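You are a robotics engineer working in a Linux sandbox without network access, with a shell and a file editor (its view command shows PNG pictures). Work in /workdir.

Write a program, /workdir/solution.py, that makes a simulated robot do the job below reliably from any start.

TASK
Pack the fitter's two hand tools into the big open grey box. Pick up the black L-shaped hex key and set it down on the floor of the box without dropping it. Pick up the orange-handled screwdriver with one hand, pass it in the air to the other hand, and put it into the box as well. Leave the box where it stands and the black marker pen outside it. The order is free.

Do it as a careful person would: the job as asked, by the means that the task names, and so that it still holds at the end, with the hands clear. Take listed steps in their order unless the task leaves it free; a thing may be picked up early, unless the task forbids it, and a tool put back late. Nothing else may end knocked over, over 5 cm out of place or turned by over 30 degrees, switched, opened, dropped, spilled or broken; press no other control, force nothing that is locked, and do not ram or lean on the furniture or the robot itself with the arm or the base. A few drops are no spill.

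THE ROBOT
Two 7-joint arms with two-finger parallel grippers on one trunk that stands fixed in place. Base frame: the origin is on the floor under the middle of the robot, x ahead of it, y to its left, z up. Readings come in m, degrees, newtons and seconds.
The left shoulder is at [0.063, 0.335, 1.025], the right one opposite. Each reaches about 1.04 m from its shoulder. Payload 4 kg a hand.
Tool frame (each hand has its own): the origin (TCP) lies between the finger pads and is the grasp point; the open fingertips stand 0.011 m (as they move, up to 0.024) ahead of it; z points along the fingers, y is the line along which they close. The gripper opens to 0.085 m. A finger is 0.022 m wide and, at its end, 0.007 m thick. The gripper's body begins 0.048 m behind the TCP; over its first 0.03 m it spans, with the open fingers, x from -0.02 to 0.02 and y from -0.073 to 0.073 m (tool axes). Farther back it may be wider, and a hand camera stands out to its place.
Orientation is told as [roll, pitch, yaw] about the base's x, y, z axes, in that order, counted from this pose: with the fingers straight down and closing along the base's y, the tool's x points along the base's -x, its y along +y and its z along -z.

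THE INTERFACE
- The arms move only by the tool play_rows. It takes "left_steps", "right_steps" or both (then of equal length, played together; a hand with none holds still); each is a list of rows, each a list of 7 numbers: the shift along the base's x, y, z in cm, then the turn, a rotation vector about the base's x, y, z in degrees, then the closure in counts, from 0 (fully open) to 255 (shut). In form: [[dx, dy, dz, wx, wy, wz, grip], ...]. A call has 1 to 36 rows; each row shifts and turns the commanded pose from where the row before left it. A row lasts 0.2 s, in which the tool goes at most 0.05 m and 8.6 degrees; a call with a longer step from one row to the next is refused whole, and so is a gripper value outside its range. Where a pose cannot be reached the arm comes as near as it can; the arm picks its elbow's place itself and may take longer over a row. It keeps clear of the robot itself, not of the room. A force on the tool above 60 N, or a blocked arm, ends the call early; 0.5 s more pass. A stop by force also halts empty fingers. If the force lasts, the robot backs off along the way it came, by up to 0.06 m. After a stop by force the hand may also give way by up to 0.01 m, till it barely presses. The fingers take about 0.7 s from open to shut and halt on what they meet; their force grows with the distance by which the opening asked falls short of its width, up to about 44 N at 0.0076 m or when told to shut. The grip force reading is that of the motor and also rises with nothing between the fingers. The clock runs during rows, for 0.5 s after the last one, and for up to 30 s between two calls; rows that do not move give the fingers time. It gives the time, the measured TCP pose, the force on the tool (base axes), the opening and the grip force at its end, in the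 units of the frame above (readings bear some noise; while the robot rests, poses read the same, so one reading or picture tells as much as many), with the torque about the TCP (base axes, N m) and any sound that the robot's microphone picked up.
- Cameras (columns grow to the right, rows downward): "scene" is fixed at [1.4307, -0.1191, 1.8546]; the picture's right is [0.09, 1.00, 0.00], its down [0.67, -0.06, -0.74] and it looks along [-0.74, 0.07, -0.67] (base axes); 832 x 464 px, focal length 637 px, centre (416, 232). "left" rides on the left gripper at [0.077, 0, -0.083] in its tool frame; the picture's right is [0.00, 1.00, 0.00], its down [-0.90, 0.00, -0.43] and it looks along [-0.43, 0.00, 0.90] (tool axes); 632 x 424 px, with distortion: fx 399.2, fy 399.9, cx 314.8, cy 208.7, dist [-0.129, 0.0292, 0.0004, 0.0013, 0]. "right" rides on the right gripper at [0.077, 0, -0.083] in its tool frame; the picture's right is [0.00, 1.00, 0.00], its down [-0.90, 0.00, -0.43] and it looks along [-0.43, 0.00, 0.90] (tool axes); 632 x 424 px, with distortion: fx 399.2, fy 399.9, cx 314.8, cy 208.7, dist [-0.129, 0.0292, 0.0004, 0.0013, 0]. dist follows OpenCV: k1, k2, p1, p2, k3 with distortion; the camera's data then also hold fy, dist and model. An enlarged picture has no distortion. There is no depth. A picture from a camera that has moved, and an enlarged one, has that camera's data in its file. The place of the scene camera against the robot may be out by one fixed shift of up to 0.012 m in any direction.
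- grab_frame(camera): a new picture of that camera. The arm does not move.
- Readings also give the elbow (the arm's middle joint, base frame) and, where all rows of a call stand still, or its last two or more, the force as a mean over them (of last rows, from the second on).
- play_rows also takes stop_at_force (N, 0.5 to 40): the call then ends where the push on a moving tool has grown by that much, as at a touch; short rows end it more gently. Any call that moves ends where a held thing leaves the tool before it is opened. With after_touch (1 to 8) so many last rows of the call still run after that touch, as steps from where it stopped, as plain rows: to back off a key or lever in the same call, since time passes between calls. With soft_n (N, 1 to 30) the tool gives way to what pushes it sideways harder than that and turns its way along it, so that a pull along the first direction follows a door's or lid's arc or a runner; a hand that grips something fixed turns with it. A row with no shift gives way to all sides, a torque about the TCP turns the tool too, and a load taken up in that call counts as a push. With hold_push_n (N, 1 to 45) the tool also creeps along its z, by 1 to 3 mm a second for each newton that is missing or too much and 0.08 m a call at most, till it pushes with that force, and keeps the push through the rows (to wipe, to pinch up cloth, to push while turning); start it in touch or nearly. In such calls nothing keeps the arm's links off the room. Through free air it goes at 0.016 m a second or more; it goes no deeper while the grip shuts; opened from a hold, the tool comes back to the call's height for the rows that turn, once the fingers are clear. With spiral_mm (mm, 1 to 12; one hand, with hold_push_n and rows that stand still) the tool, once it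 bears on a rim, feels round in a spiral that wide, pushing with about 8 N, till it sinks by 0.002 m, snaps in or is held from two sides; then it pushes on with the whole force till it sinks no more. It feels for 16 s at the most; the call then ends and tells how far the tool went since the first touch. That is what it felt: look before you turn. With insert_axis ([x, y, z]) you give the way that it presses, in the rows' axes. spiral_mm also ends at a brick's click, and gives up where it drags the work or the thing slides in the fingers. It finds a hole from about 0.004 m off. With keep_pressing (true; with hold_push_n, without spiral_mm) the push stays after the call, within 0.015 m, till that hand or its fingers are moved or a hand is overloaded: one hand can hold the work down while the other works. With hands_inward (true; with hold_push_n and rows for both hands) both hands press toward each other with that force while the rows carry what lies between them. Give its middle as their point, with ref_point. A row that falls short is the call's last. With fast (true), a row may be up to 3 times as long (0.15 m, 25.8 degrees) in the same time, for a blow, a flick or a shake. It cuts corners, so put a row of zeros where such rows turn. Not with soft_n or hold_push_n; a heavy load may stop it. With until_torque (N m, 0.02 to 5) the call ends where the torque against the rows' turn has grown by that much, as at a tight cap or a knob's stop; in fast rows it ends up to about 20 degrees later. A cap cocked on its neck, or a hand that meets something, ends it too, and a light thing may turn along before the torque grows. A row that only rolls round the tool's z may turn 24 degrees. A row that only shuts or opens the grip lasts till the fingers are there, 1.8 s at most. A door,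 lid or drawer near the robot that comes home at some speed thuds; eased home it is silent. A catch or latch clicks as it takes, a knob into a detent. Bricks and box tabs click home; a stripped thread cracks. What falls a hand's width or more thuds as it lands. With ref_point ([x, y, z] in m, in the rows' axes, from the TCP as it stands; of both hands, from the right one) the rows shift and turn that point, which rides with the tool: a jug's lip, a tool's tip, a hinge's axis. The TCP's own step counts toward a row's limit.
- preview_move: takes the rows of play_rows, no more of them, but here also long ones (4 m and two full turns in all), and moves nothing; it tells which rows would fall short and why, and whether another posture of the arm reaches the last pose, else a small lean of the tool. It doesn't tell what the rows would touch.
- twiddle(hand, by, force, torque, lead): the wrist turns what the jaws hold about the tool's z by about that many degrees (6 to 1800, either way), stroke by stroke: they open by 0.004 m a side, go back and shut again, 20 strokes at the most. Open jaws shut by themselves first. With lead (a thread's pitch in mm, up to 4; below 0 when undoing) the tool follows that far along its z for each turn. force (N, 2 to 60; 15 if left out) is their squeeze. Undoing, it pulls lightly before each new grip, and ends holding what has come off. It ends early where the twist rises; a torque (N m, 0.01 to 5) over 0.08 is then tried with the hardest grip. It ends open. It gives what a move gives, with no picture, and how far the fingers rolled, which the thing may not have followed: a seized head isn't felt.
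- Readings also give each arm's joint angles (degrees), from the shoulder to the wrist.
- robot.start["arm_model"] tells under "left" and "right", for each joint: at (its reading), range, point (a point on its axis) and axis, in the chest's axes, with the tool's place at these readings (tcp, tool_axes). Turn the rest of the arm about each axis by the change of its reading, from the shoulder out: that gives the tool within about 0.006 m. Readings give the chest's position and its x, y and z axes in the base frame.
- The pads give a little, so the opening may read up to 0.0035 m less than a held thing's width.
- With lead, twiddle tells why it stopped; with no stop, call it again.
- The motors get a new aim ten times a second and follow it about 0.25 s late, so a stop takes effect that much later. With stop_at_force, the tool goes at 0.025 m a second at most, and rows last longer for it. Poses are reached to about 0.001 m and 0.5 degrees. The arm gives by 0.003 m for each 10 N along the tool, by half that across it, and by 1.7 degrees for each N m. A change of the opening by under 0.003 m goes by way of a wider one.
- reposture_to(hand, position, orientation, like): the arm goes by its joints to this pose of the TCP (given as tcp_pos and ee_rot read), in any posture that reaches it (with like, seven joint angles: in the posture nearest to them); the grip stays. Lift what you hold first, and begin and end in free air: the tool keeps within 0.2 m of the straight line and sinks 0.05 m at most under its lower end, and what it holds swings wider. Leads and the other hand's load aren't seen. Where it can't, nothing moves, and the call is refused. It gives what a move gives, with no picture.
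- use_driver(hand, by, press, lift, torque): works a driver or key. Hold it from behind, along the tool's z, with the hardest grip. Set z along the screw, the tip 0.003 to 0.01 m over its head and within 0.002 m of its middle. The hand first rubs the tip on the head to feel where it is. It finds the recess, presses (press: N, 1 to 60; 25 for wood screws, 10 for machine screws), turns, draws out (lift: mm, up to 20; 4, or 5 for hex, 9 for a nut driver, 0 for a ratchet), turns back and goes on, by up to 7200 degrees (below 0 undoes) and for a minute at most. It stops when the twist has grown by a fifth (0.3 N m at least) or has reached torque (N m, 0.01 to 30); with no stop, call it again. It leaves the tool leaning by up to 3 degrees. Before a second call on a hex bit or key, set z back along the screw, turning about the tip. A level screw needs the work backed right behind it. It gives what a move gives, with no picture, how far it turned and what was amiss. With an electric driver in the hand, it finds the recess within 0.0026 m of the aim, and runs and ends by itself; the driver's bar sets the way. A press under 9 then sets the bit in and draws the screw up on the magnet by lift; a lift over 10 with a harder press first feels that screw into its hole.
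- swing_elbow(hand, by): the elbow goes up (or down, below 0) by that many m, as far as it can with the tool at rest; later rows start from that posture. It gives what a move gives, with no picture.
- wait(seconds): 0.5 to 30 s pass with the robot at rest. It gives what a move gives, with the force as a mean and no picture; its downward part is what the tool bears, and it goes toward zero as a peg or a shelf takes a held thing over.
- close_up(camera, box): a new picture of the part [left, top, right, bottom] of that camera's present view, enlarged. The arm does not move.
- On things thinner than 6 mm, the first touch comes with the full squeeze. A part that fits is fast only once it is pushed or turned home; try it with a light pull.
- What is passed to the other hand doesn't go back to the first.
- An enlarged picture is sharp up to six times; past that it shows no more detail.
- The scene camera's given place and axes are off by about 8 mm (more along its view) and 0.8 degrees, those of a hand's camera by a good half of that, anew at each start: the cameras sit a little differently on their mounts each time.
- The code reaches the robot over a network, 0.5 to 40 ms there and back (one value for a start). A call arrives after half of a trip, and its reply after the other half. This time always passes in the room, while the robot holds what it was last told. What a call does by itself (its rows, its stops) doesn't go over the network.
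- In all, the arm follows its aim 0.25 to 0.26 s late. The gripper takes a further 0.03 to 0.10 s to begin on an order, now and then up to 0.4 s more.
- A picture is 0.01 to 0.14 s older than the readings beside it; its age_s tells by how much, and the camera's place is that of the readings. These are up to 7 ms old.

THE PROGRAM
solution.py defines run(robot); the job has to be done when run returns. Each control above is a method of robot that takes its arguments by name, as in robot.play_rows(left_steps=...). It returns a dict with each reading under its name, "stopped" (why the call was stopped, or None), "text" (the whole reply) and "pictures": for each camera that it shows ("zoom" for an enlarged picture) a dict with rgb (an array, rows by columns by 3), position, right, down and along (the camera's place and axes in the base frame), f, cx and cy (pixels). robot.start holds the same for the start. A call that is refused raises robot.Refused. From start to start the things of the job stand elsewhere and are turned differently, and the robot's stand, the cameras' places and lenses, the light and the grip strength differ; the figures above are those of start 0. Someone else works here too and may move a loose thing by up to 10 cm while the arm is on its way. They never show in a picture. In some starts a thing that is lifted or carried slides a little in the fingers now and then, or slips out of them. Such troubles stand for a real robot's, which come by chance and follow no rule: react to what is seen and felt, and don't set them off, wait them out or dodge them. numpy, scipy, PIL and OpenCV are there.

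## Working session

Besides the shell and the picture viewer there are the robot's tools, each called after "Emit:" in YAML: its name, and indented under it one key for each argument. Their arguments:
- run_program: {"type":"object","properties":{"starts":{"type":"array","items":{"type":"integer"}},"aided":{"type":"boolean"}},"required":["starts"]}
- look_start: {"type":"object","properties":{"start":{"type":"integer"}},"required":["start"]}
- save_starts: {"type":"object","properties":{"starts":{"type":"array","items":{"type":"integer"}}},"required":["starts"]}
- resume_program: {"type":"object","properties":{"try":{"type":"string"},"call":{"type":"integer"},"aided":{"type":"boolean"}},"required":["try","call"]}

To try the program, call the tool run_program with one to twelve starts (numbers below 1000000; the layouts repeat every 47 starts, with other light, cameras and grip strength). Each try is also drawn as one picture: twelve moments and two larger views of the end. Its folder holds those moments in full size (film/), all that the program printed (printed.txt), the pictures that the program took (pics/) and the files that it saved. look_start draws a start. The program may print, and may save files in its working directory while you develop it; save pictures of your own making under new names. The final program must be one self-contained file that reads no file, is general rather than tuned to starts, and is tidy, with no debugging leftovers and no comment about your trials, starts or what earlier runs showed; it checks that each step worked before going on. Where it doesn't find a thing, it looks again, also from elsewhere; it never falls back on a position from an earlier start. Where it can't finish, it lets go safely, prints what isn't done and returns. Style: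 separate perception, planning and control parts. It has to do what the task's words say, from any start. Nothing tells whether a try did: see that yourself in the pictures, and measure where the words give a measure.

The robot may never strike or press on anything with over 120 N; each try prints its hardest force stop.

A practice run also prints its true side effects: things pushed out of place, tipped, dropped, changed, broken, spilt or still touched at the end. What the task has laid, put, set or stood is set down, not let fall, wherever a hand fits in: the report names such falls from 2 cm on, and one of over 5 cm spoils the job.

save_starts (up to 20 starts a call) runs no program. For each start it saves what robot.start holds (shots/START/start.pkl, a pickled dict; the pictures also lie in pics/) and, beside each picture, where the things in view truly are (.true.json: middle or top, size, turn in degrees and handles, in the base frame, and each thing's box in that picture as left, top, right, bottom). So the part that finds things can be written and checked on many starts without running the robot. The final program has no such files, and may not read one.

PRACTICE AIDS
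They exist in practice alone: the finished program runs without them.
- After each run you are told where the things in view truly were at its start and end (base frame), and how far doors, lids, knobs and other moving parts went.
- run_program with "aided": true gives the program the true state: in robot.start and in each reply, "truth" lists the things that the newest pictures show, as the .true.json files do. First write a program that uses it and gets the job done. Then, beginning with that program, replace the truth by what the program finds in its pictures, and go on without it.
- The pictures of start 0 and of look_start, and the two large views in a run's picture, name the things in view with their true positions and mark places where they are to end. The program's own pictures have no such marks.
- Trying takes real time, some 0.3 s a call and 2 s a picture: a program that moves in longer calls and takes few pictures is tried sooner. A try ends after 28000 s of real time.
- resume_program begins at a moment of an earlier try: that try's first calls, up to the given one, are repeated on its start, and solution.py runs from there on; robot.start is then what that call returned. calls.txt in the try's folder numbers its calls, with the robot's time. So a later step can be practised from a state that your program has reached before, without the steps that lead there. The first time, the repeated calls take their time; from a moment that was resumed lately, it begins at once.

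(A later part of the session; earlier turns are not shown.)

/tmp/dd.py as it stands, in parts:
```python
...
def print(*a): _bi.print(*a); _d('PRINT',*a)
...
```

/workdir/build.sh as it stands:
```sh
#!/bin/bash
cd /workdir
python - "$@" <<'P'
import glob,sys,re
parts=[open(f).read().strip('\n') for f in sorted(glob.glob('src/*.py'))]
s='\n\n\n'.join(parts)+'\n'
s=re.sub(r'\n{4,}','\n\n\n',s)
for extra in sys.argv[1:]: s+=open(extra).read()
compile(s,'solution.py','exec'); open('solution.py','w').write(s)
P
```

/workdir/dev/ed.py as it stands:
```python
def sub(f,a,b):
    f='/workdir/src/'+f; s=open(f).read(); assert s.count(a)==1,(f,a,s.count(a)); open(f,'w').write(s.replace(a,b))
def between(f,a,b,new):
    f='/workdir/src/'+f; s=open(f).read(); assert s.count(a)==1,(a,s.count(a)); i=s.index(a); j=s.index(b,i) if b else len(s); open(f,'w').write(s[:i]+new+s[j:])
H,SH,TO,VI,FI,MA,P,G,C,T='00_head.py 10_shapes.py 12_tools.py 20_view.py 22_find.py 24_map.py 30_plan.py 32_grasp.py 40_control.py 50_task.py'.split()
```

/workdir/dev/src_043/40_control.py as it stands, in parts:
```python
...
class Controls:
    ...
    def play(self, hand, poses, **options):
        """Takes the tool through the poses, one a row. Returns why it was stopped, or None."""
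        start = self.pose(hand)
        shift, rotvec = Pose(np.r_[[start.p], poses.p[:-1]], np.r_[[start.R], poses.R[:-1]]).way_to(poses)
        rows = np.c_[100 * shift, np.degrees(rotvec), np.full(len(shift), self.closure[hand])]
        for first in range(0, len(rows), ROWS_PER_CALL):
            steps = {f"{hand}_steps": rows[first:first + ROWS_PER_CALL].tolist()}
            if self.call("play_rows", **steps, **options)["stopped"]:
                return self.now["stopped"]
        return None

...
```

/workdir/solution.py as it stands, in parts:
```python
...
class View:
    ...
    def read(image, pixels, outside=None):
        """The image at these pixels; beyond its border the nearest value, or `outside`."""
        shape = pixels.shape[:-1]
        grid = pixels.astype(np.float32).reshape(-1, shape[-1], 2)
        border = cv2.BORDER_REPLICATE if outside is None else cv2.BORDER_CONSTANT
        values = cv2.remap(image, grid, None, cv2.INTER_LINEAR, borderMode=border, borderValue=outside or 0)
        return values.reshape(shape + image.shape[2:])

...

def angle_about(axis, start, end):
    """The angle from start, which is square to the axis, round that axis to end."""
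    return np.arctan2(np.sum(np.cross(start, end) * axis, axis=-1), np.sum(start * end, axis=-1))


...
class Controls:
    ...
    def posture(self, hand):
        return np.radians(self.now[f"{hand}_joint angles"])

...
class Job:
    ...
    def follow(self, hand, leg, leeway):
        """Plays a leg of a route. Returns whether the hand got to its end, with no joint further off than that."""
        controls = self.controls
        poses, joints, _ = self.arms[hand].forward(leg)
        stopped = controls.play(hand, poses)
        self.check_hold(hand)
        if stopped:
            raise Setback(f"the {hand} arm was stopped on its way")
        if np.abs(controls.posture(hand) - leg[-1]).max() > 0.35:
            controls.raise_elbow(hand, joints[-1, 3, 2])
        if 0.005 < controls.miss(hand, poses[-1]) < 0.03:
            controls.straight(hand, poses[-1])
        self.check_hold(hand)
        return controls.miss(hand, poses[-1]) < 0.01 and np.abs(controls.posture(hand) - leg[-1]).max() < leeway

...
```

Emit:
run_program:
  starts: [1072,162,89]
  aided: true

```text
start 1072: the program ran to its end; ended at 206 s after 80 calls; force stops 0; side effects: none; picture: runs/050_start1072/film.png
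truly, at the start (base frame, m): hex key middle [0.725, -0.036, 0.802], turned 85.0 degrees; grey tote middle [0.699, 0.24, 0.89], turned 179.0 degrees; cross screwdriver middle [0.609, -0.127, 0.815], turned -104.0 degrees
truly, at the end (base frame, m): hex key middle [0.706, 0.23, 0.806], turned 165.0 degrees; grey tote middle [0.699, 0.24, 0.89], turned 179.0 degrees; cross screwdriver middle [0.685, 0.301, 0.817], turned 20.0 degrees
truly, parts that move: red tester probe slides from 0 (shut) to 13 (open) mm: 0 at the start, 0 to 0 on the way, 0 at the end; amber charger hood turns from 0 (shut) to 80 (open) degrees: -0 at the start, -0 to -0 on the way, -0 at the end; red charger probe slides from 0 (shut) to 13 (open) mm: 0 at the start, 0 to 0 on the way, 0 at the end; orange charge button slides from 0 (shut) to 3 (open) mm: -0 at the start, -0 to -0 on the way, -0 at the end; black charge dial turns from 0 (shut) to 90 (open) degrees: 0 at the start, 0 to 0 on the way, 0 at the end; tester contact pin slides from 0 (shut) to 4 (open) mm: -0 at the start, -0 to -0 on the way, -0 at the end; green test button slides from 0 (shut) to 3 (open) mm: -0 at the start, -0 to -0 on the way, -0 at the end; charger contact pin slides from 0 (shut) to 4 (open) mm: -0 at the start, -0 to -0 on the way, -0 at the end
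The hex key is packed.
The screwdriver is packed.

start 162: the program ran to its end; ended at 191 s after 76 calls; force stops 0; side effects: none; picture: runs/050_start162/film.png
truly, at the start (base frame, m): hex key middle [0.644, -0.273, 0.802], turned 111.0 degrees; grey tote middle [0.614, 0.209, 0.89], turned 22.0 degrees; cross screwdriver middle [0.525, -0.22, 0.815], turned -93.0 degrees
truly, at the end (base frame, m): hex key middle [0.619, 0.197, 0.806], turned 150.0 degrees; grey tote middle [0.614, 0.209, 0.89], turned 22.0 degrees; cross screwdriver middle [0.622, 0.146, 0.817], turned 5.0 degrees; red tester probe middle [0.722, -0.47, 0.856], slid to 0.0 (shut 0.0, open 0.013); tester contact pin middle [0.722, -0.362, 0.854], slid to -0.0 (shut 0.0, open 0.004)
truly, parts that move: red tester probe slides from 0 (shut) to 13 (open) mm: 0 at the start, 0 to 0 on the way, 0 at the end; amber charger hood turns from 0 (shut) to 80 (open) degrees: -0 at the start, -0 to -0 on the way, -0 at the end; red charger probe slides from 0 (shut) to 13 (open) mm: 0 at the start, 0 to 0 on the way, 0 at the end; orange charge button slides from 0 (shut) to 3 (open) mm: -0 at the start, -0 to -0 on the way, -0 at the end; green test button slides from 0 (shut) to 3 (open) mm: -0 at the start, -0 to -0 on the way, -0 at the end; black charge dial turns from 0 (shut) to 90 (open) degrees: 0 at the start, 0 to 0 on the way, 0 at the end; tester contact pin slides from 0 (shut) to 4 (open) mm: -0 at the start, -0 to -0 on the way, -0 at the end; charger contact pin slides from 0 (shut) to 4 (open) mm: -0 at the start, -0 to -0 on the way, -0 at the end
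The hex key is packed.
The screwdriver is packed.

start 89: the program ran to its end; ended at 302 s after 130 calls; force stops 0; side effects: none; picture: runs/050_start89/film.png
truly, at the start (base frame, m): hex key middle [0.894, -0.115, 0.802], turned 148.0 degrees; grey tote middle [0.74, 0.158, 0.89], turned 173.0 degrees; cross screwdriver middle [0.586, -0.192, 0.815], turned 65.0 degrees
truly, at the end (base frame, m): hex key middle [0.738, 0.139, 0.806], turned 135.0 degrees; grey tote middle [0.74, 0.158, 0.89], turned 173.0 degrees; cross screwdriver middle [0.716, 0.095, 0.816], turned -17.0 degrees
truly, parts that move: orange charge button slides from 0 (shut) to 3 (open) mm: -0 at the start, -0 to -0 on the way, -0 at the end; red charger probe slides from 0 (shut) to 13 (open) mm: 0 at the start, 0 to 0 on the way, 0 at the end; amber charger hood turns from 0 (shut) to 80 (open) degrees: -0 at the start, -0 to -0 on the way, -0 at the end; red tester probe slides from 0 (shut) to 13 (open) mm: 0 at the start, 0 to 0 on the way, 0 at the end; black charge dial turns from 0 (shut) to 90 (open) degrees: 0 at the start, 0 to 0 on the way, 0 at the end; green test button slides from 0 (shut) to 3 (open) mm: -0 at the start, -0 to -0 on the way, -0 at the end; tester contact pin slides from 0 (shut) to 4 (open) mm: -0 at the start, -0 to -0 on the way, -0 at the end; charger contact pin slides from 0 (shut) to 4 (open) mm: -0 at the start, -0 to -0 on the way, -0 at the end
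The hex key is packed.
The screwdriver is packed.
```

```bash
cd /workdir; python dev/sum.py '050_*'
```

```text
050_start1072: [l2.18/l12/0.021]; pick K; still 0.72/1.6; box 0.71 1.1; put l c0.04 l12; [r0.20/l8/-0.016]; pick S; still 0.90/0.2; held 0.82/3.4/-0.5; box 0.74 0.2; put l c0.98 l0; box 0.77 0.4
050_start162: [r2.09/l24/0.021]; pick K; still 0.75/1.0; box 0.74 0.5; put r c0.17 l24; [r0.00/l0/-0.016]; pick S; still 0.91/2.6; held 0.89/3.2/-0.7; box 0.68 0.5; put l c0.71 l0; box 0.70 0.8
050_start89: look_behind K; slide K; search K; slide K; search K; [r3.83/l24/0.021]; pick K; still 0.74/0.4; box 0.96 0.3; put r c0.21 l24; [r0.00/l0/-0.016]; pick S; still 0.87/1.0; held 0.78/2.6/-0.4; box 0.95 0.4; put l c1.00 l10; box 0.94 0.5
```

```bash
cd /workdir; ./build.sh; cp solution.py /tmp/clean_051.py; rm -rf dev/src_051; cp -r src dev/src_051; awk 'length>120' solution.py | wc -l; grep -c -E "truth|dbg|pickle" solution.py; tail -6 solution.py
```

```text
0
0


def run(robot):
    job = Job(robot)
    job.work()
    job.finish()
```

Emit:
run_program:
  starts: [2063,2059,2042,2066,2053,2045]

```text
start 2063: the program ran to its end; ended at 330 s after 143 calls; force stops 0; side effects: none; picture: runs/051_start2063/film.png
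truly, at the start (base frame, m): hex key middle [0.894, -0.115, 0.802], turned 148.0 degrees; grey tote middle [0.74, 0.158, 0.89], turned 173.0 degrees; cross screwdriver middle [0.586, -0.192, 0.815], turned 65.0 degrees
truly, at the end (base frame, m): hex key middle [0.737, 0.119, 0.806], turned 120.0 degrees; grey tote middle [0.74, 0.158, 0.89], turned 173.0 degrees; cross screwdriver middle [0.736, 0.22, 0.816], turned 14.0 degrees
truly, parts that move: red charger probe slides from 0 (shut) to 13 (open) mm: 0 at the start, 0 to 0 on the way, 0 at the end; amber charger hood turns from 0 (shut) to 80 (open) degrees: -0 at the start, -0 to -0 on the way, -0 at the end; black charge dial turns from 0 (shut) to 90 (open) degrees: 0 at the start, 0 to 0 on the way, 0 at the end; tester contact pin slides from 0 (shut) to 4 (open) mm: -0 at the start, -0 to -0 on the way, -0 at the end; orange charge button slides from 0 (shut) to 3 (open) mm: -0 at the start, -0 to -0 on the way, -0 at the end; red tester probe slides from 0 (shut) to 13 (open) mm: 0 at the start, 0 to 0 on the way, 0 at the end; charger contact pin slides from 0 (shut) to 4 (open) mm: -0 at the start, -0 to -0 on the way, -0 at the end; green test button slides from 0 (shut) to 3 (open) mm: -0 at the start, -0 to -0 on the way, -0 at the end
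Setback: the screwdriver isn't between the fingers.
The hex key is packed.
The screwdriver is packed.

start 2059: the program ran to its end; ended at 202 s after 75 calls; force stops 0; side effects: none; picture: runs/051_start2059/film.png
truly, at the start (base frame, m): hex key middle [0.725, -0.036, 0.802], turned 85.0 degrees; grey tote middle [0.699, 0.24, 0.89], turned 179.0 degrees; cross screwdriver middle [0.609, -0.127, 0.815], turned -104.0 degrees
truly, at the end (base frame, m): hex key middle [0.745, 0.223, 0.806], turned 120.0 degrees; grey tote middle [0.699, 0.24, 0.89], turned 179.0 degrees; cross screwdriver middle [0.707, 0.195, 0.817], turned -26.0 degrees
truly, parts that move: red tester probe slides from 0 (shut) to 13 (open) mm: 0 at the start, 0 to 0 on the way, 0 at the end; amber charger hood turns from 0 (shut) to 80 (open) degrees: -0 at the start, -0 to -0 on the way, -0 at the end; red charger probe slides from 0 (shut) to 13 (open) mm: 0 at the start, 0 to 0 on the way, 0 at the end; tester contact pin slides from 0 (shut) to 4 (open) mm: -0 at the start, -0 to -0 on the way, -0 at the end; orange charge button slides from 0 (shut) to 3 (open) mm: -0 at the start, -0 to -0 on the way, -0 at the end; black charge dial turns from 0 (shut) to 90 (open) degrees: 0 at the start, 0 to 0 on the way, 0 at the end; green test button slides from 0 (shut) to 3 (open) mm: -0 at the start, -0 to -0 on the way, -0 at the end; charger contact pin slides from 0 (shut) to 4 (open) mm: -0 at the start, -0 to -0 on the way, -0 at the end
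The hex key is packed.
The screwdriver is packed.

start 2042: the program ran to its end; ended at 192 s after 76 calls; force stops 0; side effects: none; picture: runs/051_start2042/film.png
truly, at the start (base frame, m): hex key middle [0.644, -0.273, 0.802], turned 111.0 degrees; grey tote middle [0.614, 0.209, 0.89], turned 22.0 degrees; cross screwdriver middle [0.525, -0.22, 0.815], turned -93.0 degrees
truly, at the end (base frame, m): hex key middle [0.618, 0.192, 0.806], turned 150.0 degrees; grey tote middle [0.614, 0.209, 0.89], turned 22.0 degrees; cross screwdriver middle [0.627, 0.144, 0.817], turned 4.0 degrees; tester contact pin middle [0.722, -0.362, 0.854], slid to -0.0 (shut 0.0, open 0.004); new cell middle [0.719, -0.683, 0.838], turned -111.0 degrees
truly, parts that move: amber charger hood turns from 0 (shut) to 80 (open) degrees: -0 at the start, -0 to -0 on the way, -0 at the end; red charger probe slides from 0 (shut) to 13 (open) mm: 0 at the start, 0 to 0 on the way, 0 at the end; orange charge button slides from 0 (shut) to 3 (open) mm: -0 at the start, -0 to -0 on the way, -0 at the end; red tester probe slides from 0 (shut) to 13 (open) mm: 0 at the start, 0 to 0 on the way, 0 at the end; black charge dial turns from 0 (shut) to 90 (open) degrees: 0 at the start, 0 to 0 on the way, 0 at the end; tester contact pin slides from 0 (shut) to 4 (open) mm: -0 at the start, -0 to -0 on the way, -0 at the end; green test button slides from 0 (shut) to 3 (open) mm: -0 at the start, -0 to -0 on the way, -0 at the end; charger contact pin slides from 0 (shut) to 4 (open) mm: -0 at the start, -0 to -0 on the way, -0 at the end
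The hex key is packed.
The screwdriver is packed.

start 2066: the program ran to its end; ended at 240 s after 95 calls; force stops 0; side effects: none; picture: runs/051_start2066/film.png
truly, at the start (base frame, m): hex key middle [0.638, -0.048, 0.802], turned -70.0 degrees; grey tote middle [0.728, 0.21, 0.89], turned 172.0 degrees; cross screwdriver middle [0.577, -0.152, 0.815], turned -179.0 degrees
truly, at the end (base frame, m): hex key middle [0.721, 0.223, 0.806], turned -16.0 degrees; grey tote middle [0.728, 0.21, 0.89], turned 172.0 degrees; cross screwdriver middle [0.731, 0.162, 0.817], turned 5.0 degrees
truly, parts that move: amber charger hood turns from 0 (shut) to 80 (open) degrees: -0 at the start, -0 to -0 on the way, -0 at the end; red charger probe slides from 0 (shut) to 13 (open) mm: 0 at the start, 0 to 0 on the way, 0 at the end; tester contact pin slides from 0 (shut) to 4 (open) mm: -0 at the start, -0 to -0 on the way, -0 at the end; red tester probe slides from 0 (shut) to 13 (open) mm: 0 at the start, 0 to 0 on the way, 0 at the end; orange charge button slides from 0 (shut) to 3 (open) mm: -0 at the start, -0 to -0 on the way, -0 at the end; black charge dial turns from 0 (shut) to 90 (open) degrees: 0 at the start, 0 to 0 on the way, 0 at the end; green test button slides from 0 (shut) to 3 (open) mm: -0 at the start, -0 to -0 on the way, -0 at the end; charger contact pin slides from 0 (shut) to 4 (open) mm: -0 at the start, -0 to -0 on the way, -0 at the end
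Setback: the hex key isn't between the fingers.
The hex key is packed.
The screwdriver is packed.

start 2053: the program ran to its end; ended at 320 s after 132 calls; force stops 0; side effects: none; picture: runs/051_start2053/film.png
truly, at the start (base frame, m): hex key middle [0.566, -0.289, 0.802], turned 154.0 degrees; grey tote middle [0.8, 0.188, 0.89], turned 0.0 degrees; cross screwdriver middle [0.751, -0.284, 0.815], turned 87.0 degrees
truly, at the end (base frame, m): hex key middle [0.815, 0.18, 0.806], turned -165.0 degrees; grey tote middle [0.8, 0.188, 0.89], turned 0.0 degrees; cross screwdriver middle [0.813, 0.238, 0.816], turned -2.0 degrees
truly, parts that move: amber charger hood turns from 0 (shut) to 80 (open) degrees: -0 at the start, -0 to -0 on the way, -0 at the end; red charger probe slides from 0 (shut) to 13 (open) mm: 0 at the start, 0 to 0 on the way, 0 at the end; orange charge button slides from 0 (shut) to 3 (open) mm: -0 at the start, -0 to -0 on the way, -0 at the end; black charge dial turns from 0 (shut) to 90 (open) degrees: 0 at the start, 0 to 0 on the way, 0 at the end; tester contact pin slides from 0 (shut) to 4 (open) mm: -0 at the start, -0 to -0 on the way, -0 at the end; red tester probe slides from 0 (shut) to 13 (open) mm: 0 at the start, 0 to 0 on the way, 0 at the end; charger contact pin slides from 0 (shut) to 4 (open) mm: -0 at the start, -0 to -0 on the way, -0 at the end; green test button slides from 0 (shut) to 3 (open) mm: -0 at the start, -0 to -0 on the way, -0 at the end
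A look was left out: the right arm didn't get where it was sent.
Setback: the hex key isn't between the fingers.
The hex key is packed.
The screwdriver is packed.

start 2045: the program ran to its end; ended at 194 s after 76 calls; force stops 0; side effects: none; picture: runs/051_start2045/film.png
truly, at the start (base frame, m): hex key middle [0.571, -0.299, 0.802], turned -81.0 degrees; grey tote middle [0.692, 0.15, 0.89], turned 0.0 degrees; cross screwdriver middle [0.653, -0.04, 0.815], turned -177.0 degrees
truly, at the end (base frame, m): hex key middle [0.637, 0.13, 0.806], turned -135.0 degrees; grey tote middle [0.692, 0.15, 0.89], turned 0.0 degrees; cross screwdriver middle [0.744, 0.156, 0.817], turned 47.0 degrees; red tester probe middle [0.772, -0.52, 0.856], slid to 0.0 (shut 0.0, open 0.013)
truly, parts that move: red tester probe slides from 0 (shut) to 13 (open) mm: 0 at the start, 0 to 0 on the way, 0 at the end; amber charger hood turns from 0 (shut) to 80 (open) degrees: -0 at the start, -0 to -0 on the way, -0 at the end; red charger probe slides from 0 (shut) to 13 (open) mm: 0 at the start, 0 to 0 on the way, 0 at the end; orange charge button slides from 0 (shut) to 3 (open) mm: -0 at the start, -0 to -0 on the way, -0 at the end; black charge dial turns from 0 (shut) to 90 (open) degrees: 0 at the start, 0 to 0 on the way, 0 at the end; green test button slides from 0 (shut) to 3 (open) mm: -0 at the start, -0 to -0 on the way, -0 at the end; tester contact pin slides from 0 (shut) to 4 (open) mm: -0 at the start, -0 to -0 on the way, -0 at the end; charger contact pin slides from 0 (shut) to 4 (open) mm: -0 at the start, -0 to -0 on the way, -0 at the end
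The hex key is packed.
The screwdriver is packed.
```

```bash
cd /workdir; sed -n 1,30p runs/051_start2053/calls.txt | tr '\n' ';' | sed 's/play_rows/p/g'; echo; for f in runs/051_start2053/pics/0[0-3]*_right.json; do python -c "
import json,sys; d=json.load(open('$f')); print('$f'[-14:],[round(v,3) for v in d['position']])"; done; cat > /tmp/s.py <<'EOF'
import glob,re,numpy as np
Q=[]
for f in sorted(glob.glob('runs/0[2-5]*/dbg.txt')):
    for l in open(f):
        m=re.match(r'\s+#(\d+) t\S+ (\w+) r .*p\[\s*(\S+)\s+(\S+)\s+([\d.]+)\s*\].*q\[([^\]]*)\]',l)
        if m and abs(float(m.group(3))-.446)<.01 and abs(float(m.group(4))+.1)<.01 and int(m.group(1))<25: Q.append((f[5:18],m.group(2),[int(v) for v in m.group(6).split()]))
Q.sort(key=lambda e:-e[2][2]); print(len(Q)); [print(q) for q in Q[:8]]; print([q for q in Q if q[1]=='swin'][:5])
EOF
python /tmp/s.py
```

```text
1 0.1 s grab_frame;2 6.5 s p;3 12.9 s p;4 12.9 s grab_frame;5 17.7 s p;6 17.8 s grab_frame;7 22.1 s p;8 26.1 s p;9 27.6 s swing_elbow;10 28.6 s p;11 29.5 s p;12 30.5 s p;13 31.4 s p;14 32.5 s p;15 33.4 s p;16 34.4 s p;17 35.3 s p;18 36.3 s p;19 37.2 s p;20 39.2 s p;21 40.9 s p;22 42.4 s swing_elbow;23 42.5 s grab_frame;24 45.8 s p;25 47.2 s swing_elbow;26 47.2 s grab_frame;27 50.6 s p;28 50.6 s grab_frame;29 53.6 s p;30 53.6 s grab_frame;
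000_right.json [0.249, -0.187, 1.285]
029_right.json [0.479, -0.399, 1.22]
033_right.json [0.72, -0.402, 1.219]
035_right.json [0.717, -0.12, 1.22]
038_right.json [0.579, -0.249, 1.22]
110
('038_start314/', 'play', [113, 20, 96, 97, -12, 61, -18])
('038_start314/', 'swin', [111, 11, 83, 97, 2, 60, -31])
('038_start314/', 'play', [111, 10, 82, 97, 3, 60, -32])
('038_start314/', 'play', [111, 11, 82, 97, 3, 60, -32])
('038_start314/', 'play', [110, 10, 81, 97, 4, 60, -33])
('038_start314/', 'play', [105, 13, 79, 97, -1, 60, -28])
('038_start314/', 'play', [102, 14, 77, 97, -2, 60, -27])
('038_start314/', 'play', [102, 14, 77, 97, -2, 60, -27])
[('038_start314/', 'swin', [111, 11, 83, 97, 2, 60, -31])]
```

```bash
cd /workdir; cat > /tmp/e.py <<'EOF'
exec(open('/workdir/dev/ed.py').read())
sub(P,'''def angle_about(axis, start, end):''','''def straying(posture, planned):
    """By how much the worst joint is off. Two joints share the axis of an upright upper arm, and then count less."""
    off = np.abs(posture - planned)
    off[[0, 2]] *= min(0.35 + abs(posture[1]), 1)
    return off.max()


def angle_about(axis, start, end):''')
sub(T,"< 0.01 and np.abs(controls.posture(hand) - leg[-1]).max() < leeway","< 0.01 and straying(controls.posture(hand), leg[-1]) < leeway")
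EOF
python /tmp/e.py; ./build.sh; cp solution.py /tmp/clean_052.py; rm -rf dev/src_052; cp -r src dev/src_052; awk 'length>120' solution.py | wc -l; diff /tmp/clean_051.py solution.py; python -c "import solution"; rm -rf __pycache__
```

```text
0
973a974,980
> def straying(posture, planned):
>     """By how much the worst joint is off. Two joints share the axis of an upright upper arm, and then count less."""
>     off = np.abs(posture - planned)
>     off[[0, 2]] *= min(0.35 + abs(posture[1]), 1)
>     return off.max()
> 
> 
1735c1742
<         return controls.miss(hand, poses[-1]) < 0.01 and np.abs(controls.posture(hand) - leg[-1]).max() < leeway
---
>         return controls.miss(hand, poses[-1]) < 0.01 and straying(controls.posture(hand), leg[-1]) < leeway
```

Emit:
run_program:
  starts: [3040,3012,3050,3046,3023,3008]

```text
start 3040: the program ran to its end; ended at 283 s after 105 calls; force stops 0; side effects: none; picture: runs/052_start3040/film.png
truly, at the start (base frame, m): hex key middle [0.566, -0.289, 0.802], turned 154.0 degrees; grey tote middle [0.8, 0.188, 0.89], turned 0.0 degrees; cross screwdriver middle [0.751, -0.284, 0.815], turned 87.0 degrees
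truly, at the end (base frame, m): hex key middle [0.811, 0.171, 0.806], turned 165.0 degrees; grey tote middle [0.8, 0.188, 0.89], turned 0.0 degrees; cross screwdriver middle [0.786, 0.241, 0.816], turned 11.0 degrees
truly, parts that move: orange charge button slides from 0 (shut) to 3 (open) mm: -0 at the start, -0 to -0 on the way, -0 at the end; red charger probe slides from 0 (shut) to 13 (open) mm: 0 at the start, 0 to 0 on the way, 0 at the end; amber charger hood turns from 0 (shut) to 80 (open) degrees: -0 at the start, -0 to -0 on the way, -0 at the end; red tester probe slides from 0 (shut) to 13 (open) mm: 0 at the start, 0 to 0 on the way, 0 at the end; black charge dial turns from 0 (shut) to 90 (open) degrees: 0 at the start, 0 to 0 on the way, 0 at the end; green test button slides from 0 (shut) to 3 (open) mm: -0 at the start, -0 to -0 on the way, -0 at the end; tester contact pin slides from 0 (shut) to 4 (open) mm: -0 at the start, -0 to -0 on the way, -0 at the end; charger contact pin slides from 0 (shut) to 4 (open) mm: -0 at the start, -0 to -0 on the way, -0 at the end
The hex key is packed.
The screwdriver is packed.

start 3012: the program ran to its end; ended at 188 s after 78 calls; force stops 0; side effects: none; picture: runs/052_start3012/film.png
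truly, at the start (base frame, m): hex key middle [0.628, -0.421, 0.802], turned 86.0 degrees; grey tote middle [0.619, 0.091, 0.89], turned 70.0 degrees; cross screwdriver middle [0.563, -0.411, 0.815], turned 86.0 degrees
truly, at the end (base frame, m): hex key middle [0.569, 0.045, 0.806], turned -30.0 degrees; grey tote middle [0.619, 0.091, 0.89], turned 70.0 degrees; cross screwdriver middle [0.646, 0.07, 0.816], turned -93.0 degrees; red tester probe middle [0.772, -0.57, 0.856], slid to 0.0 (shut 0.0, open 0.013)
truly, parts that move: red tester probe slides from 0 (shut) to 13 (open) mm: 0 at the start, 0 to 0 on the way, 0 at the end; amber charger hood turns from 0 (shut) to 80 (open) degrees: -0 at the start, -0 to -0 on the way, -0 at the end; orange charge button slides from 0 (shut) to 3 (open) mm: -0 at the start, -0 to -0 on the way, -0 at the end; red charger probe slides from 0 (shut) to 13 (open) mm: 0 at the start, 0 to 0 on the way, 0 at the end; black charge dial turns from 0 (shut) to 90 (open) degrees: 0 at the start, 0 to 0 on the way, 0 at the end; green test button slides from 0 (shut) to 3 (open) mm: -0 at the start, -0 to -0 on the way, -0 at the end; tester contact pin slides from 0 (shut) to 4 (open) mm: -0 at the start, -0 to -0 on the way, -0 at the end; charger contact pin slides from 0 (shut) to 4 (open) mm: -0 at the start, -0 to -0 on the way, -0 at the end
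The hex key is packed.
The screwdriver is packed.

start 3050: the program ran to its end; ended at 305 s after 129 calls; force stops 0; side effects: none; picture: runs/052_start3050/film.png
truly, at the start (base frame, m): hex key middle [0.894, -0.115, 0.802], turned 148.0 degrees; grey tote middle [0.74, 0.158, 0.89], turned 173.0 degrees; cross screwdriver middle [0.586, -0.192, 0.815], turned 65.0 degrees
truly, at the end (base frame, m): hex key middle [0.637, 0.182, 0.806], turned -49.0 degrees; grey tote middle [0.74, 0.158, 0.89], turned 173.0 degrees; cross screwdriver middle [0.76, 0.15, 0.816], turned -62.0 degrees
truly, parts that move: orange charge button slides from 0 (shut) to 3 (open) mm: -0 at the start, -0 to -0 on the way, -0 at the end; red charger probe slides from 0 (shut) to 13 (open) mm: 0 at the start, 0 to 0 on the way, 0 at the end; amber charger hood turns from 0 (shut) to 80 (open) degrees: -0 at the start, -0 to -0 on the way, -0 at the end; red tester probe slides from 0 (shut) to 13 (open) mm: 0 at the start, 0 to 0 on the way, 0 at the end; black charge dial turns from 0 (shut) to 90 (open) degrees: 0 at the start, 0 to 0 on the way, 0 at the end; green test button slides from 0 (shut) to 3 (open) mm: -0 at the start, -0 to -0 on the way, -0 at the end; tester contact pin slides from 0 (shut) to 4 (open) mm: -0 at the start, -0 to -0 on the way, -0 at the end; charger contact pin slides from 0 (shut) to 4 (open) mm: -0 at the start, -0 to -0 on the way, -0 at the end
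The hex key is packed.
The screwdriver is packed.

start 3046: the program ran to its end; ended at 208 s after 81 calls; force stops 0; side effects: none; picture: runs/052_start3046/film.png
truly, at the start (base frame, m): hex key middle [0.725, -0.036, 0.802], turned 85.0 degrees; grey tote middle [0.699, 0.24, 0.89], turned 179.0 degrees; cross screwdriver middle [0.609, -0.127, 0.815], turned -104.0 degrees
truly, at the end (base frame, m): hex key middle [0.704, 0.225, 0.806], turned 165.0 degrees; grey tote middle [0.699, 0.24, 0.89], turned 179.0 degrees; cross screwdriver middle [0.682, 0.3, 0.817], turned 20.0 degrees; red tester probe middle [0.722, -0.52, 0.856], slid to 0.0 (shut 0.0, open 0.013)
truly, parts that move: red tester probe slides from 0 (shut) to 13 (open) mm: 0 at the start, 0 to 0 on the way, 0 at the end; amber charger hood turns from 0 (shut) to 80 (open) degrees: -0 at the start, -0 to -0 on the way, -0 at the end; red charger probe slides from 0 (shut) to 13 (open) mm: 0 at the start, 0 to 0 on the way, 0 at the end; orange charge button slides from 0 (shut) to 3 (open) mm: -0 at the start, -0 to -0 on the way, -0 at the end; black charge dial turns from 0 (shut) to 90 (open) degrees: 0 at the start, 0 to 0 on the way, 0 at the end; green test button slides from 0 (shut) to 3 (open) mm: -0 at the start, -0 to -0 on the way, -0 at the end; tester contact pin slides from 0 (shut) to 4 (open) mm: -0 at the start, -0 to -0 on the way, -0 at the end; charger contact pin slides from 0 (shut) to 4 (open) mm: -0 at the start, -0 to -0 on the way, -0 at the end
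The hex key is packed.
The screwdriver is packed.

start 3023: the program ran to its end; ended at 222 s after 79 calls; force stops 0; side effects: none; picture: runs/052_start3023/film.png
truly, at the start (base frame, m): hex key middle [0.679, -0.319, 0.802], turned -61.0 degrees; grey tote middle [0.968, 0.081, 0.89], turned 5.0 degrees; cross screwdriver middle [0.578, -0.282, 0.815], turned -97.0 degrees
truly, at the end (base frame, m): hex key middle [0.94, 0.1, 0.806], turned -30.0 degrees; grey tote middle [0.968, 0.081, 0.89], turned 5.0 degrees; cross screwdriver middle [1.022, 0.094, 0.816], turned -34.0 degrees; red tester probe middle [0.772, -0.57, 0.856], slid to 0.0 (shut 0.0, open 0.013)
truly, parts that move: amber charger hood turns from 0 (shut) to 80 (open) degrees: -0 at the start, -0 to -0 on the way, -0 at the end; red charger probe slides from 0 (shut) to 13 (open) mm: 0 at the start, 0 to 0 on the way, 0 at the end; orange charge button slides from 0 (shut) to 3 (open) mm: -0 at the start, -0 to -0 on the way, -0 at the end; black charge dial turns from 0 (shut) to 90 (open) degrees: 0 at the start, 0 to 0 on the way, 0 at the end; tester contact pin slides from 0 (shut) to 4 (open) mm: -0 at the start, -0 to -0 on the way, -0 at the end; red tester probe slides from 0 (shut) to 13 (open) mm: 0 at the start, 0 to 0 on the way, 0 at the end; charger contact pin slides from 0 (shut) to 4 (open) mm: -0 at the start, -0 to -0 on the way, -0 at the end; green test button slides from 0 (shut) to 3 (open) mm: -0 at the start, -0 to -0 on the way, -0 at the end
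The hex key is packed.
The screwdriver is packed.

start 3008: the program ran to its end; ended at 213 s after 81 calls; force stops 0; side effects: none; picture: runs/052_start3008/film.png
truly, at the start (base frame, m): hex key middle [0.62, -0.122, 0.802], turned 160.0 degrees; grey tote middle [0.631, 0.15, 0.89], turned 0.0 degrees; cross screwdriver middle [0.55, -0.283, 0.815], turned -34.0 degrees
truly, at the end (base frame, m): hex key middle [0.644, 0.158, 0.806], turned -105.0 degrees; grey tote middle [0.631, 0.15, 0.89], turned 0.0 degrees; cross screwdriver middle [0.539, 0.143, 0.817], turned -117.0 degrees
truly, parts that move: amber charger hood turns from 0 (shut) to 80 (open) degrees: -0 at the start, -0 to -0 on the way, -0 at the end; red charger probe slides from 0 (shut) to 13 (open) mm: 0 at the start, 0 to 0 on the way, 0 at the end; orange charge button slides from 0 (shut) to 3 (open) mm: -0 at the start, -0 to -0 on the way, -0 at the end; black charge dial turns from 0 (shut) to 90 (open) degrees: 0 at the start, 0 to 0 on the way, 0 at the end; tester contact pin slides from 0 (shut) to 4 (open) mm: -0 at the start, -0 to -0 on the way, -0 at the end; red tester probe slides from 0 (shut) to 13 (open) mm: 0 at the start, 0 to 0 on the way, 0 at the end; green test button slides from 0 (shut) to 3 (open) mm: -0 at the start, -0 to -0 on the way, -0 at the end; charger contact pin slides from 0 (shut) to 4 (open) mm: -0 at the start, -0 to -0 on the way, -0 at the end
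The hex key is packed.
The screwdriver is packed.
```

Emit:
run_program:
  starts: [58211,190377,404040,612345,777013,931999]

```text
start 58211: the program ran to its end; ended at 259 s after 103 calls; force stops 0; side effects: none; picture: runs/053_start58211/film.png
truly, at the start (base frame, m): hex key middle [0.696, -0.402, 0.802], turned 153.0 degrees; grey tote middle [0.811, 0.154, 0.89], turned -163.0 degrees; cross screwdriver middle [0.639, -0.245, 0.815], turned -109.0 degrees
truly, at the end (base frame, m): hex key middle [0.785, 0.113, 0.806], turned -135.0 degrees; grey tote middle [0.811, 0.154, 0.89], turned -163.0 degrees; cross screwdriver middle [0.805, 0.207, 0.816], turned 28.0 degrees
truly, parts that move: amber charger hood turns from 0 (shut) to 80 (open) degrees: -0 at the start, -0 to -0 on the way, -0 at the end; red tester probe slides from 0 (shut) to 13 (open) mm: 0 at the start, 0 to 0 on the way, 0 at the end; orange charge button slides from 0 (shut) to 3 (open) mm: -0 at the start, -0 to -0 on the way, -0 at the end; red charger probe slides from 0 (shut) to 13 (open) mm: 0 at the start, 0 to 0 on the way, 0 at the end; black charge dial turns from 0 (shut) to 90 (open) degrees: 0 at the start, 0 to 0 on the way, 0 at the end; tester contact pin slides from 0 (shut) to 4 (open) mm: -0 at the start, -0 to -0 on the way, -0 at the end; green test button slides from 0 (shut) to 3 (open) mm: -0 at the start, -0 to -0 on the way, -0 at the end; charger contact pin slides from 0 (shut) to 4 (open) mm: -0 at the start, -0 to -0 on the way, -0 at the end
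Setback: the screwdriver lies elsewhere than it seemed to.
The hex key is packed.
The screwdriver is packed.

start 190377: the program ran to its end; ended at 293 s after 99 calls; force stops 0; side effects: none; picture: runs/053_start190377/film.png
truly, at the start (base frame, m): hex key middle [0.628, -0.485, 0.802], turned -95.0 degrees; grey tote middle [0.928, 0.093, 0.891], turned -133.0 degrees; cross screwdriver middle [0.597, -0.274, 0.815], turned -143.0 degrees
truly, at the end (base frame, m): hex key middle [0.893, 0.042, 0.808], turned -141.0 degrees; grey tote middle [0.928, 0.093, 0.891], turned -133.0 degrees; cross screwdriver middle [0.982, 0.048, 0.817], turned 25.0 degrees
truly, parts that move: orange charge button slides from 0 (shut) to 3 (open) mm: -0 at the start, -0 to -0 on the way, -0 at the end; red charger probe slides from 0 (shut) to 13 (open) mm: 0 at the start, 0 to 0 on the way, 0 at the end; amber charger hood turns from 0 (shut) to 80 (open) degrees: -0 at the start, -0 to -0 on the way, -0 at the end; red tester probe slides from 0 (shut) to 13 (open) mm: 0 at the start, 0 to 0 on the way, 0 at the end; black charge dial turns from 0 (shut) to 90 (open) degrees: 0 at the start, 0 to 0 on the way, 0 at the end; green test button slides from 0 (shut) to 3 (open) mm: -0 at the start, -0 to -0 on the way, -0 at the end; tester contact pin slides from 0 (shut) to 4 (open) mm: -0 at the start, -0 to -0 on the way, -0 at the end; charger contact pin slides from 0 (shut) to 4 (open) mm: -0 at the start, -0 to -0 on the way, -0 at the end
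Setback: the right hand missed the hex key.
The hex key is packed.
The screwdriver is packed.

start 404040: the program ran to its end; ended at 220 s after 94 calls; force stops 0; side effects: none; picture: runs/053_start404040/film.png
truly, at the start (base frame, m): hex key middle [0.755, -0.12, 0.802], turned -102.0 degrees; grey tote middle [0.716, 0.219, 0.89], turned 9.0 degrees; cross screwdriver middle [0.633, -0.256, 0.815], turned 18.0 degrees
truly, at the end (base frame, m): hex key middle [0.681, 0.213, 0.806], turned -121.0 degrees; grey tote middle [0.716, 0.219, 0.89], turned 9.0 degrees; cross screwdriver middle [0.763, 0.231, 0.816], turned 71.0 degrees
truly, parts that move: amber charger hood turns from 0 (shut) to 80 (open) degrees: -0 at the start, -0 to -0 on the way, -0 at the end; orange charge button slides from 0 (shut) to 3 (open) mm: -0 at the start, -0 to -0 on the way, -0 at the end; red charger probe slides from 0 (shut) to 13 (open) mm: 0 at the start, 0 to 0 on the way, 0 at the end; black charge dial turns from 0 (shut) to 90 (open) degrees: 0 at the start, 0 to 0 on the way, 0 at the end; tester contact pin slides from 0 (shut) to 4 (open) mm: -0 at the start, -0 to -0 on the way, -0 at the end; red tester probe slides from 0 (shut) to 13 (open) mm: 0 at the start, 0 to 0 on the way, 0 at the end; green test button slides from 0 (shut) to 3 (open) mm: -0 at the start, -0 to -0 on the way, -0 at the end; charger contact pin slides from 0 (shut) to 4 (open) mm: -0 at the start, -0 to -0 on the way, -0 at the end
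Setback: the hex key isn't between the fingers.
The hex key is packed.
The screwdriver is packed.

start 612345: the program ran to its end; ended at 223 s after 89 calls; force stops 0; side effects: none; picture: runs/053_start612345/film.png
truly, at the start (base frame, m): hex key middle [0.676, -0.162, 0.802], turned -37.0 degrees; grey tote middle [0.75, 0.187, 0.89], turned 0.0 degrees; cross screwdriver middle [0.626, -0.366, 0.815], turned -67.0 degrees
truly, at the end (base frame, m): hex key middle [0.712, 0.201, 0.806], turned -1.0 degrees; grey tote middle [0.75, 0.187, 0.89], turned 0.0 degrees; cross screwdriver middle [0.759, 0.148, 0.817], turned 19.0 degrees
truly, parts that move: amber charger hood turns from 0 (shut) to 80 (open) degrees: -0 at the start, -0 to -0 on the way, -0 at the end; red charger probe slides from 0 (shut) to 13 (open) mm: 0 at the start, 0 to 0 on the way, 0 at the end; orange charge button slides from 0 (shut) to 3 (open) mm: -0 at the start, -0 to -0 on the way, -0 at the end; black charge dial turns from 0 (shut) to 90 (open) degrees: 0 at the start, 0 to 0 on the way, 0 at the end; tester contact pin slides from 0 (shut) to 4 (open) mm: -0 at the start, -0 to -0 on the way, -0 at the end; red tester probe slides from 0 (shut) to 13 (open) mm: 0 at the start, 0 to 0 on the way, 0 at the end; charger contact pin slides from 0 (shut) to 4 (open) mm: -0 at the start, -0 to -0 on the way, -0 at the end; green test button slides from 0 (shut) to 3 (open) mm: -0 at the start, -0 to -0 on the way, -0 at the end
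Setback: the hex key isn't between the fingers.
The hex key is packed.
The screwdriver is packed.

start 777013: the program ran to its end; ended at 205 s after 80 calls; force stops 0; side effects: none; picture: runs/053_start777013/film.png
truly, at the start (base frame, m): hex key middle [0.665, -0.319, 0.802], turned 123.0 degrees; grey tote middle [0.768, 0.113, 0.89], turned -152.0 degrees; cross screwdriver middle [0.563, -0.333, 0.815], turned 97.0 degrees
truly, at the end (base frame, m): hex key middle [0.73, 0.1, 0.806], turned -60.0 degrees; grey tote middle [0.768, 0.113, 0.89], turned -152.0 degrees; cross screwdriver middle [0.826, 0.108, 0.816], turned -18.0 degrees; red tester probe middle [0.772, -0.57, 0.856], slid to 0.0 (shut 0.0, open 0.013)
truly, parts that move: red tester probe slides from 0 (shut) to 13 (open) mm: 0 at the start, 0 to 0 on the way, 0 at the end; amber charger hood turns from 0 (shut) to 80 (open) degrees: -0 at the start, -0 to -0 on the way, -0 at the end; red charger probe slides from 0 (shut) to 13 (open) mm: 0 at the start, 0 to 0 on the way, 0 at the end; orange charge button slides from 0 (shut) to 3 (open) mm: -0 at the start, -0 to -0 on the way, -0 at the end; black charge dial turns from 0 (shut) to 90 (open) degrees: 0 at the start, 0 to 0 on the way, 0 at the end; green test button slides from 0 (shut) to 3 (open) mm: -0 at the start, -0 to -0 on the way, -0 at the end; tester contact pin slides from 0 (shut) to 4 (open) mm: -0 at the start, -0 to -0 on the way, -0 at the end; charger contact pin slides from 0 (shut) to 4 (open) mm: -0 at the start, -0 to -0 on the way, -0 at the end
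The hex key is packed.
The screwdriver is packed.

start 931999: the program ran to its end; ended at 201 s after 82 calls; force stops 0; side effects: none; picture: runs/053_start931999/film.png
truly, at the start (base frame, m): hex key middle [0.595, -0.096, 0.802], turned 111.0 degrees; grey tote middle [0.82, 0.205, 0.89], turned -166.0 degrees; cross screwdriver middle [0.554, -0.261, 0.815], turned -3.0 degrees
truly, at the end (base frame, m): hex key middle [0.773, 0.203, 0.806], turned 178.0 degrees; grey tote middle [0.82, 0.205, 0.89], turned -166.0 degrees; cross screwdriver middle [0.842, 0.147, 0.816], turned 12.0 degrees; red tester probe middle [0.772, -0.52, 0.856], slid to 0.0 (shut 0.0, open 0.013)
truly, parts that move: red tester probe slides from 0 (shut) to 13 (open) mm: 0 at the start, 0 to 0 on the way, 0 at the end; amber charger hood turns from 0 (shut) to 80 (open) degrees: -0 at the start, -0 to -0 on the way, -0 at the end; red charger probe slides from 0 (shut) to 13 (open) mm: 0 at the start, 0 to 0 on the way, 0 at the end; orange charge button slides from 0 (shut) to 3 (open) mm: -0 at the start, -0 to -0 on the way, -0 at the end; black charge dial turns from 0 (shut) to 90 (open) degrees: 0 at the start, 0 to 0 on the way, 0 at the end; green test button slides from 0 (shut) to 3 (open) mm: -0 at the start, -0 to -0 on the way, -0 at the end; tester contact pin slides from 0 (shut) to 4 (open) mm: -0 at the start, -0 to -0 on the way, -0 at the end; charger contact pin slides from 0 (shut) to 4 (open) mm: -0 at the start, -0 to -0 on the way, -0 at the end
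The hex key is packed.
The screwdriver is packed.
```

View /workdir/runs/053_start190377/film.png

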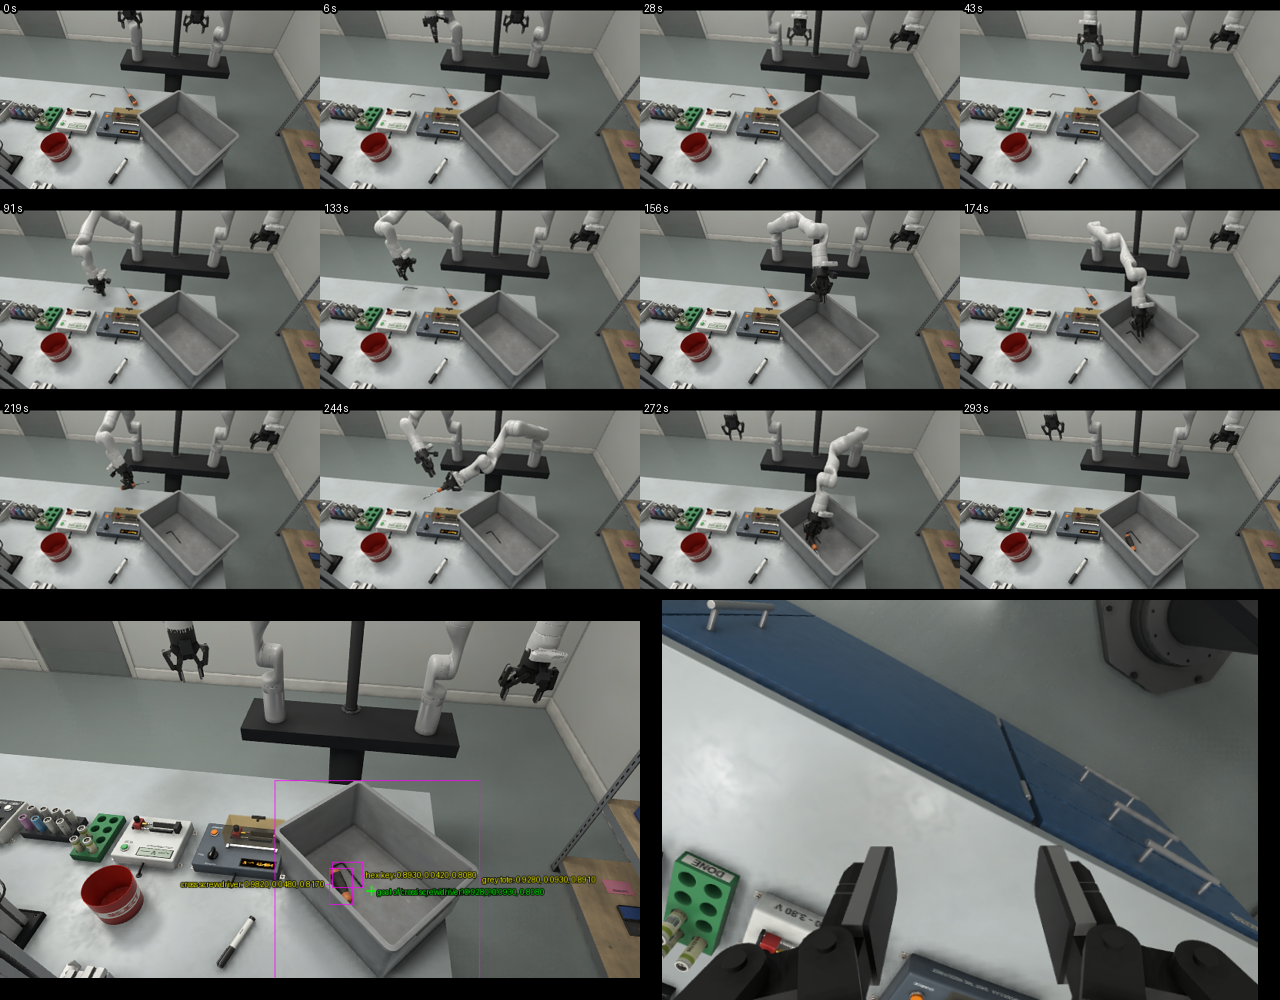

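```bash
cd /workdir; cmp solution.py runs/053_start190377/solution.py && cmp solution.py runs/052_start3040/solution.py && echo "solution.py is the tested file"; cat runs/05[23]_*/printed.txt | sort | uniq -c
```

```text
solution.py is the tested file
      2 Setback: the hex key isn't between the fingers.
      1 Setback: the right hand missed the hex key.
      1 Setback: the screwdriver lies elsewhere than it seemed to.
     12 The hex key is packed.
     12 The screwdriver is packed.
```

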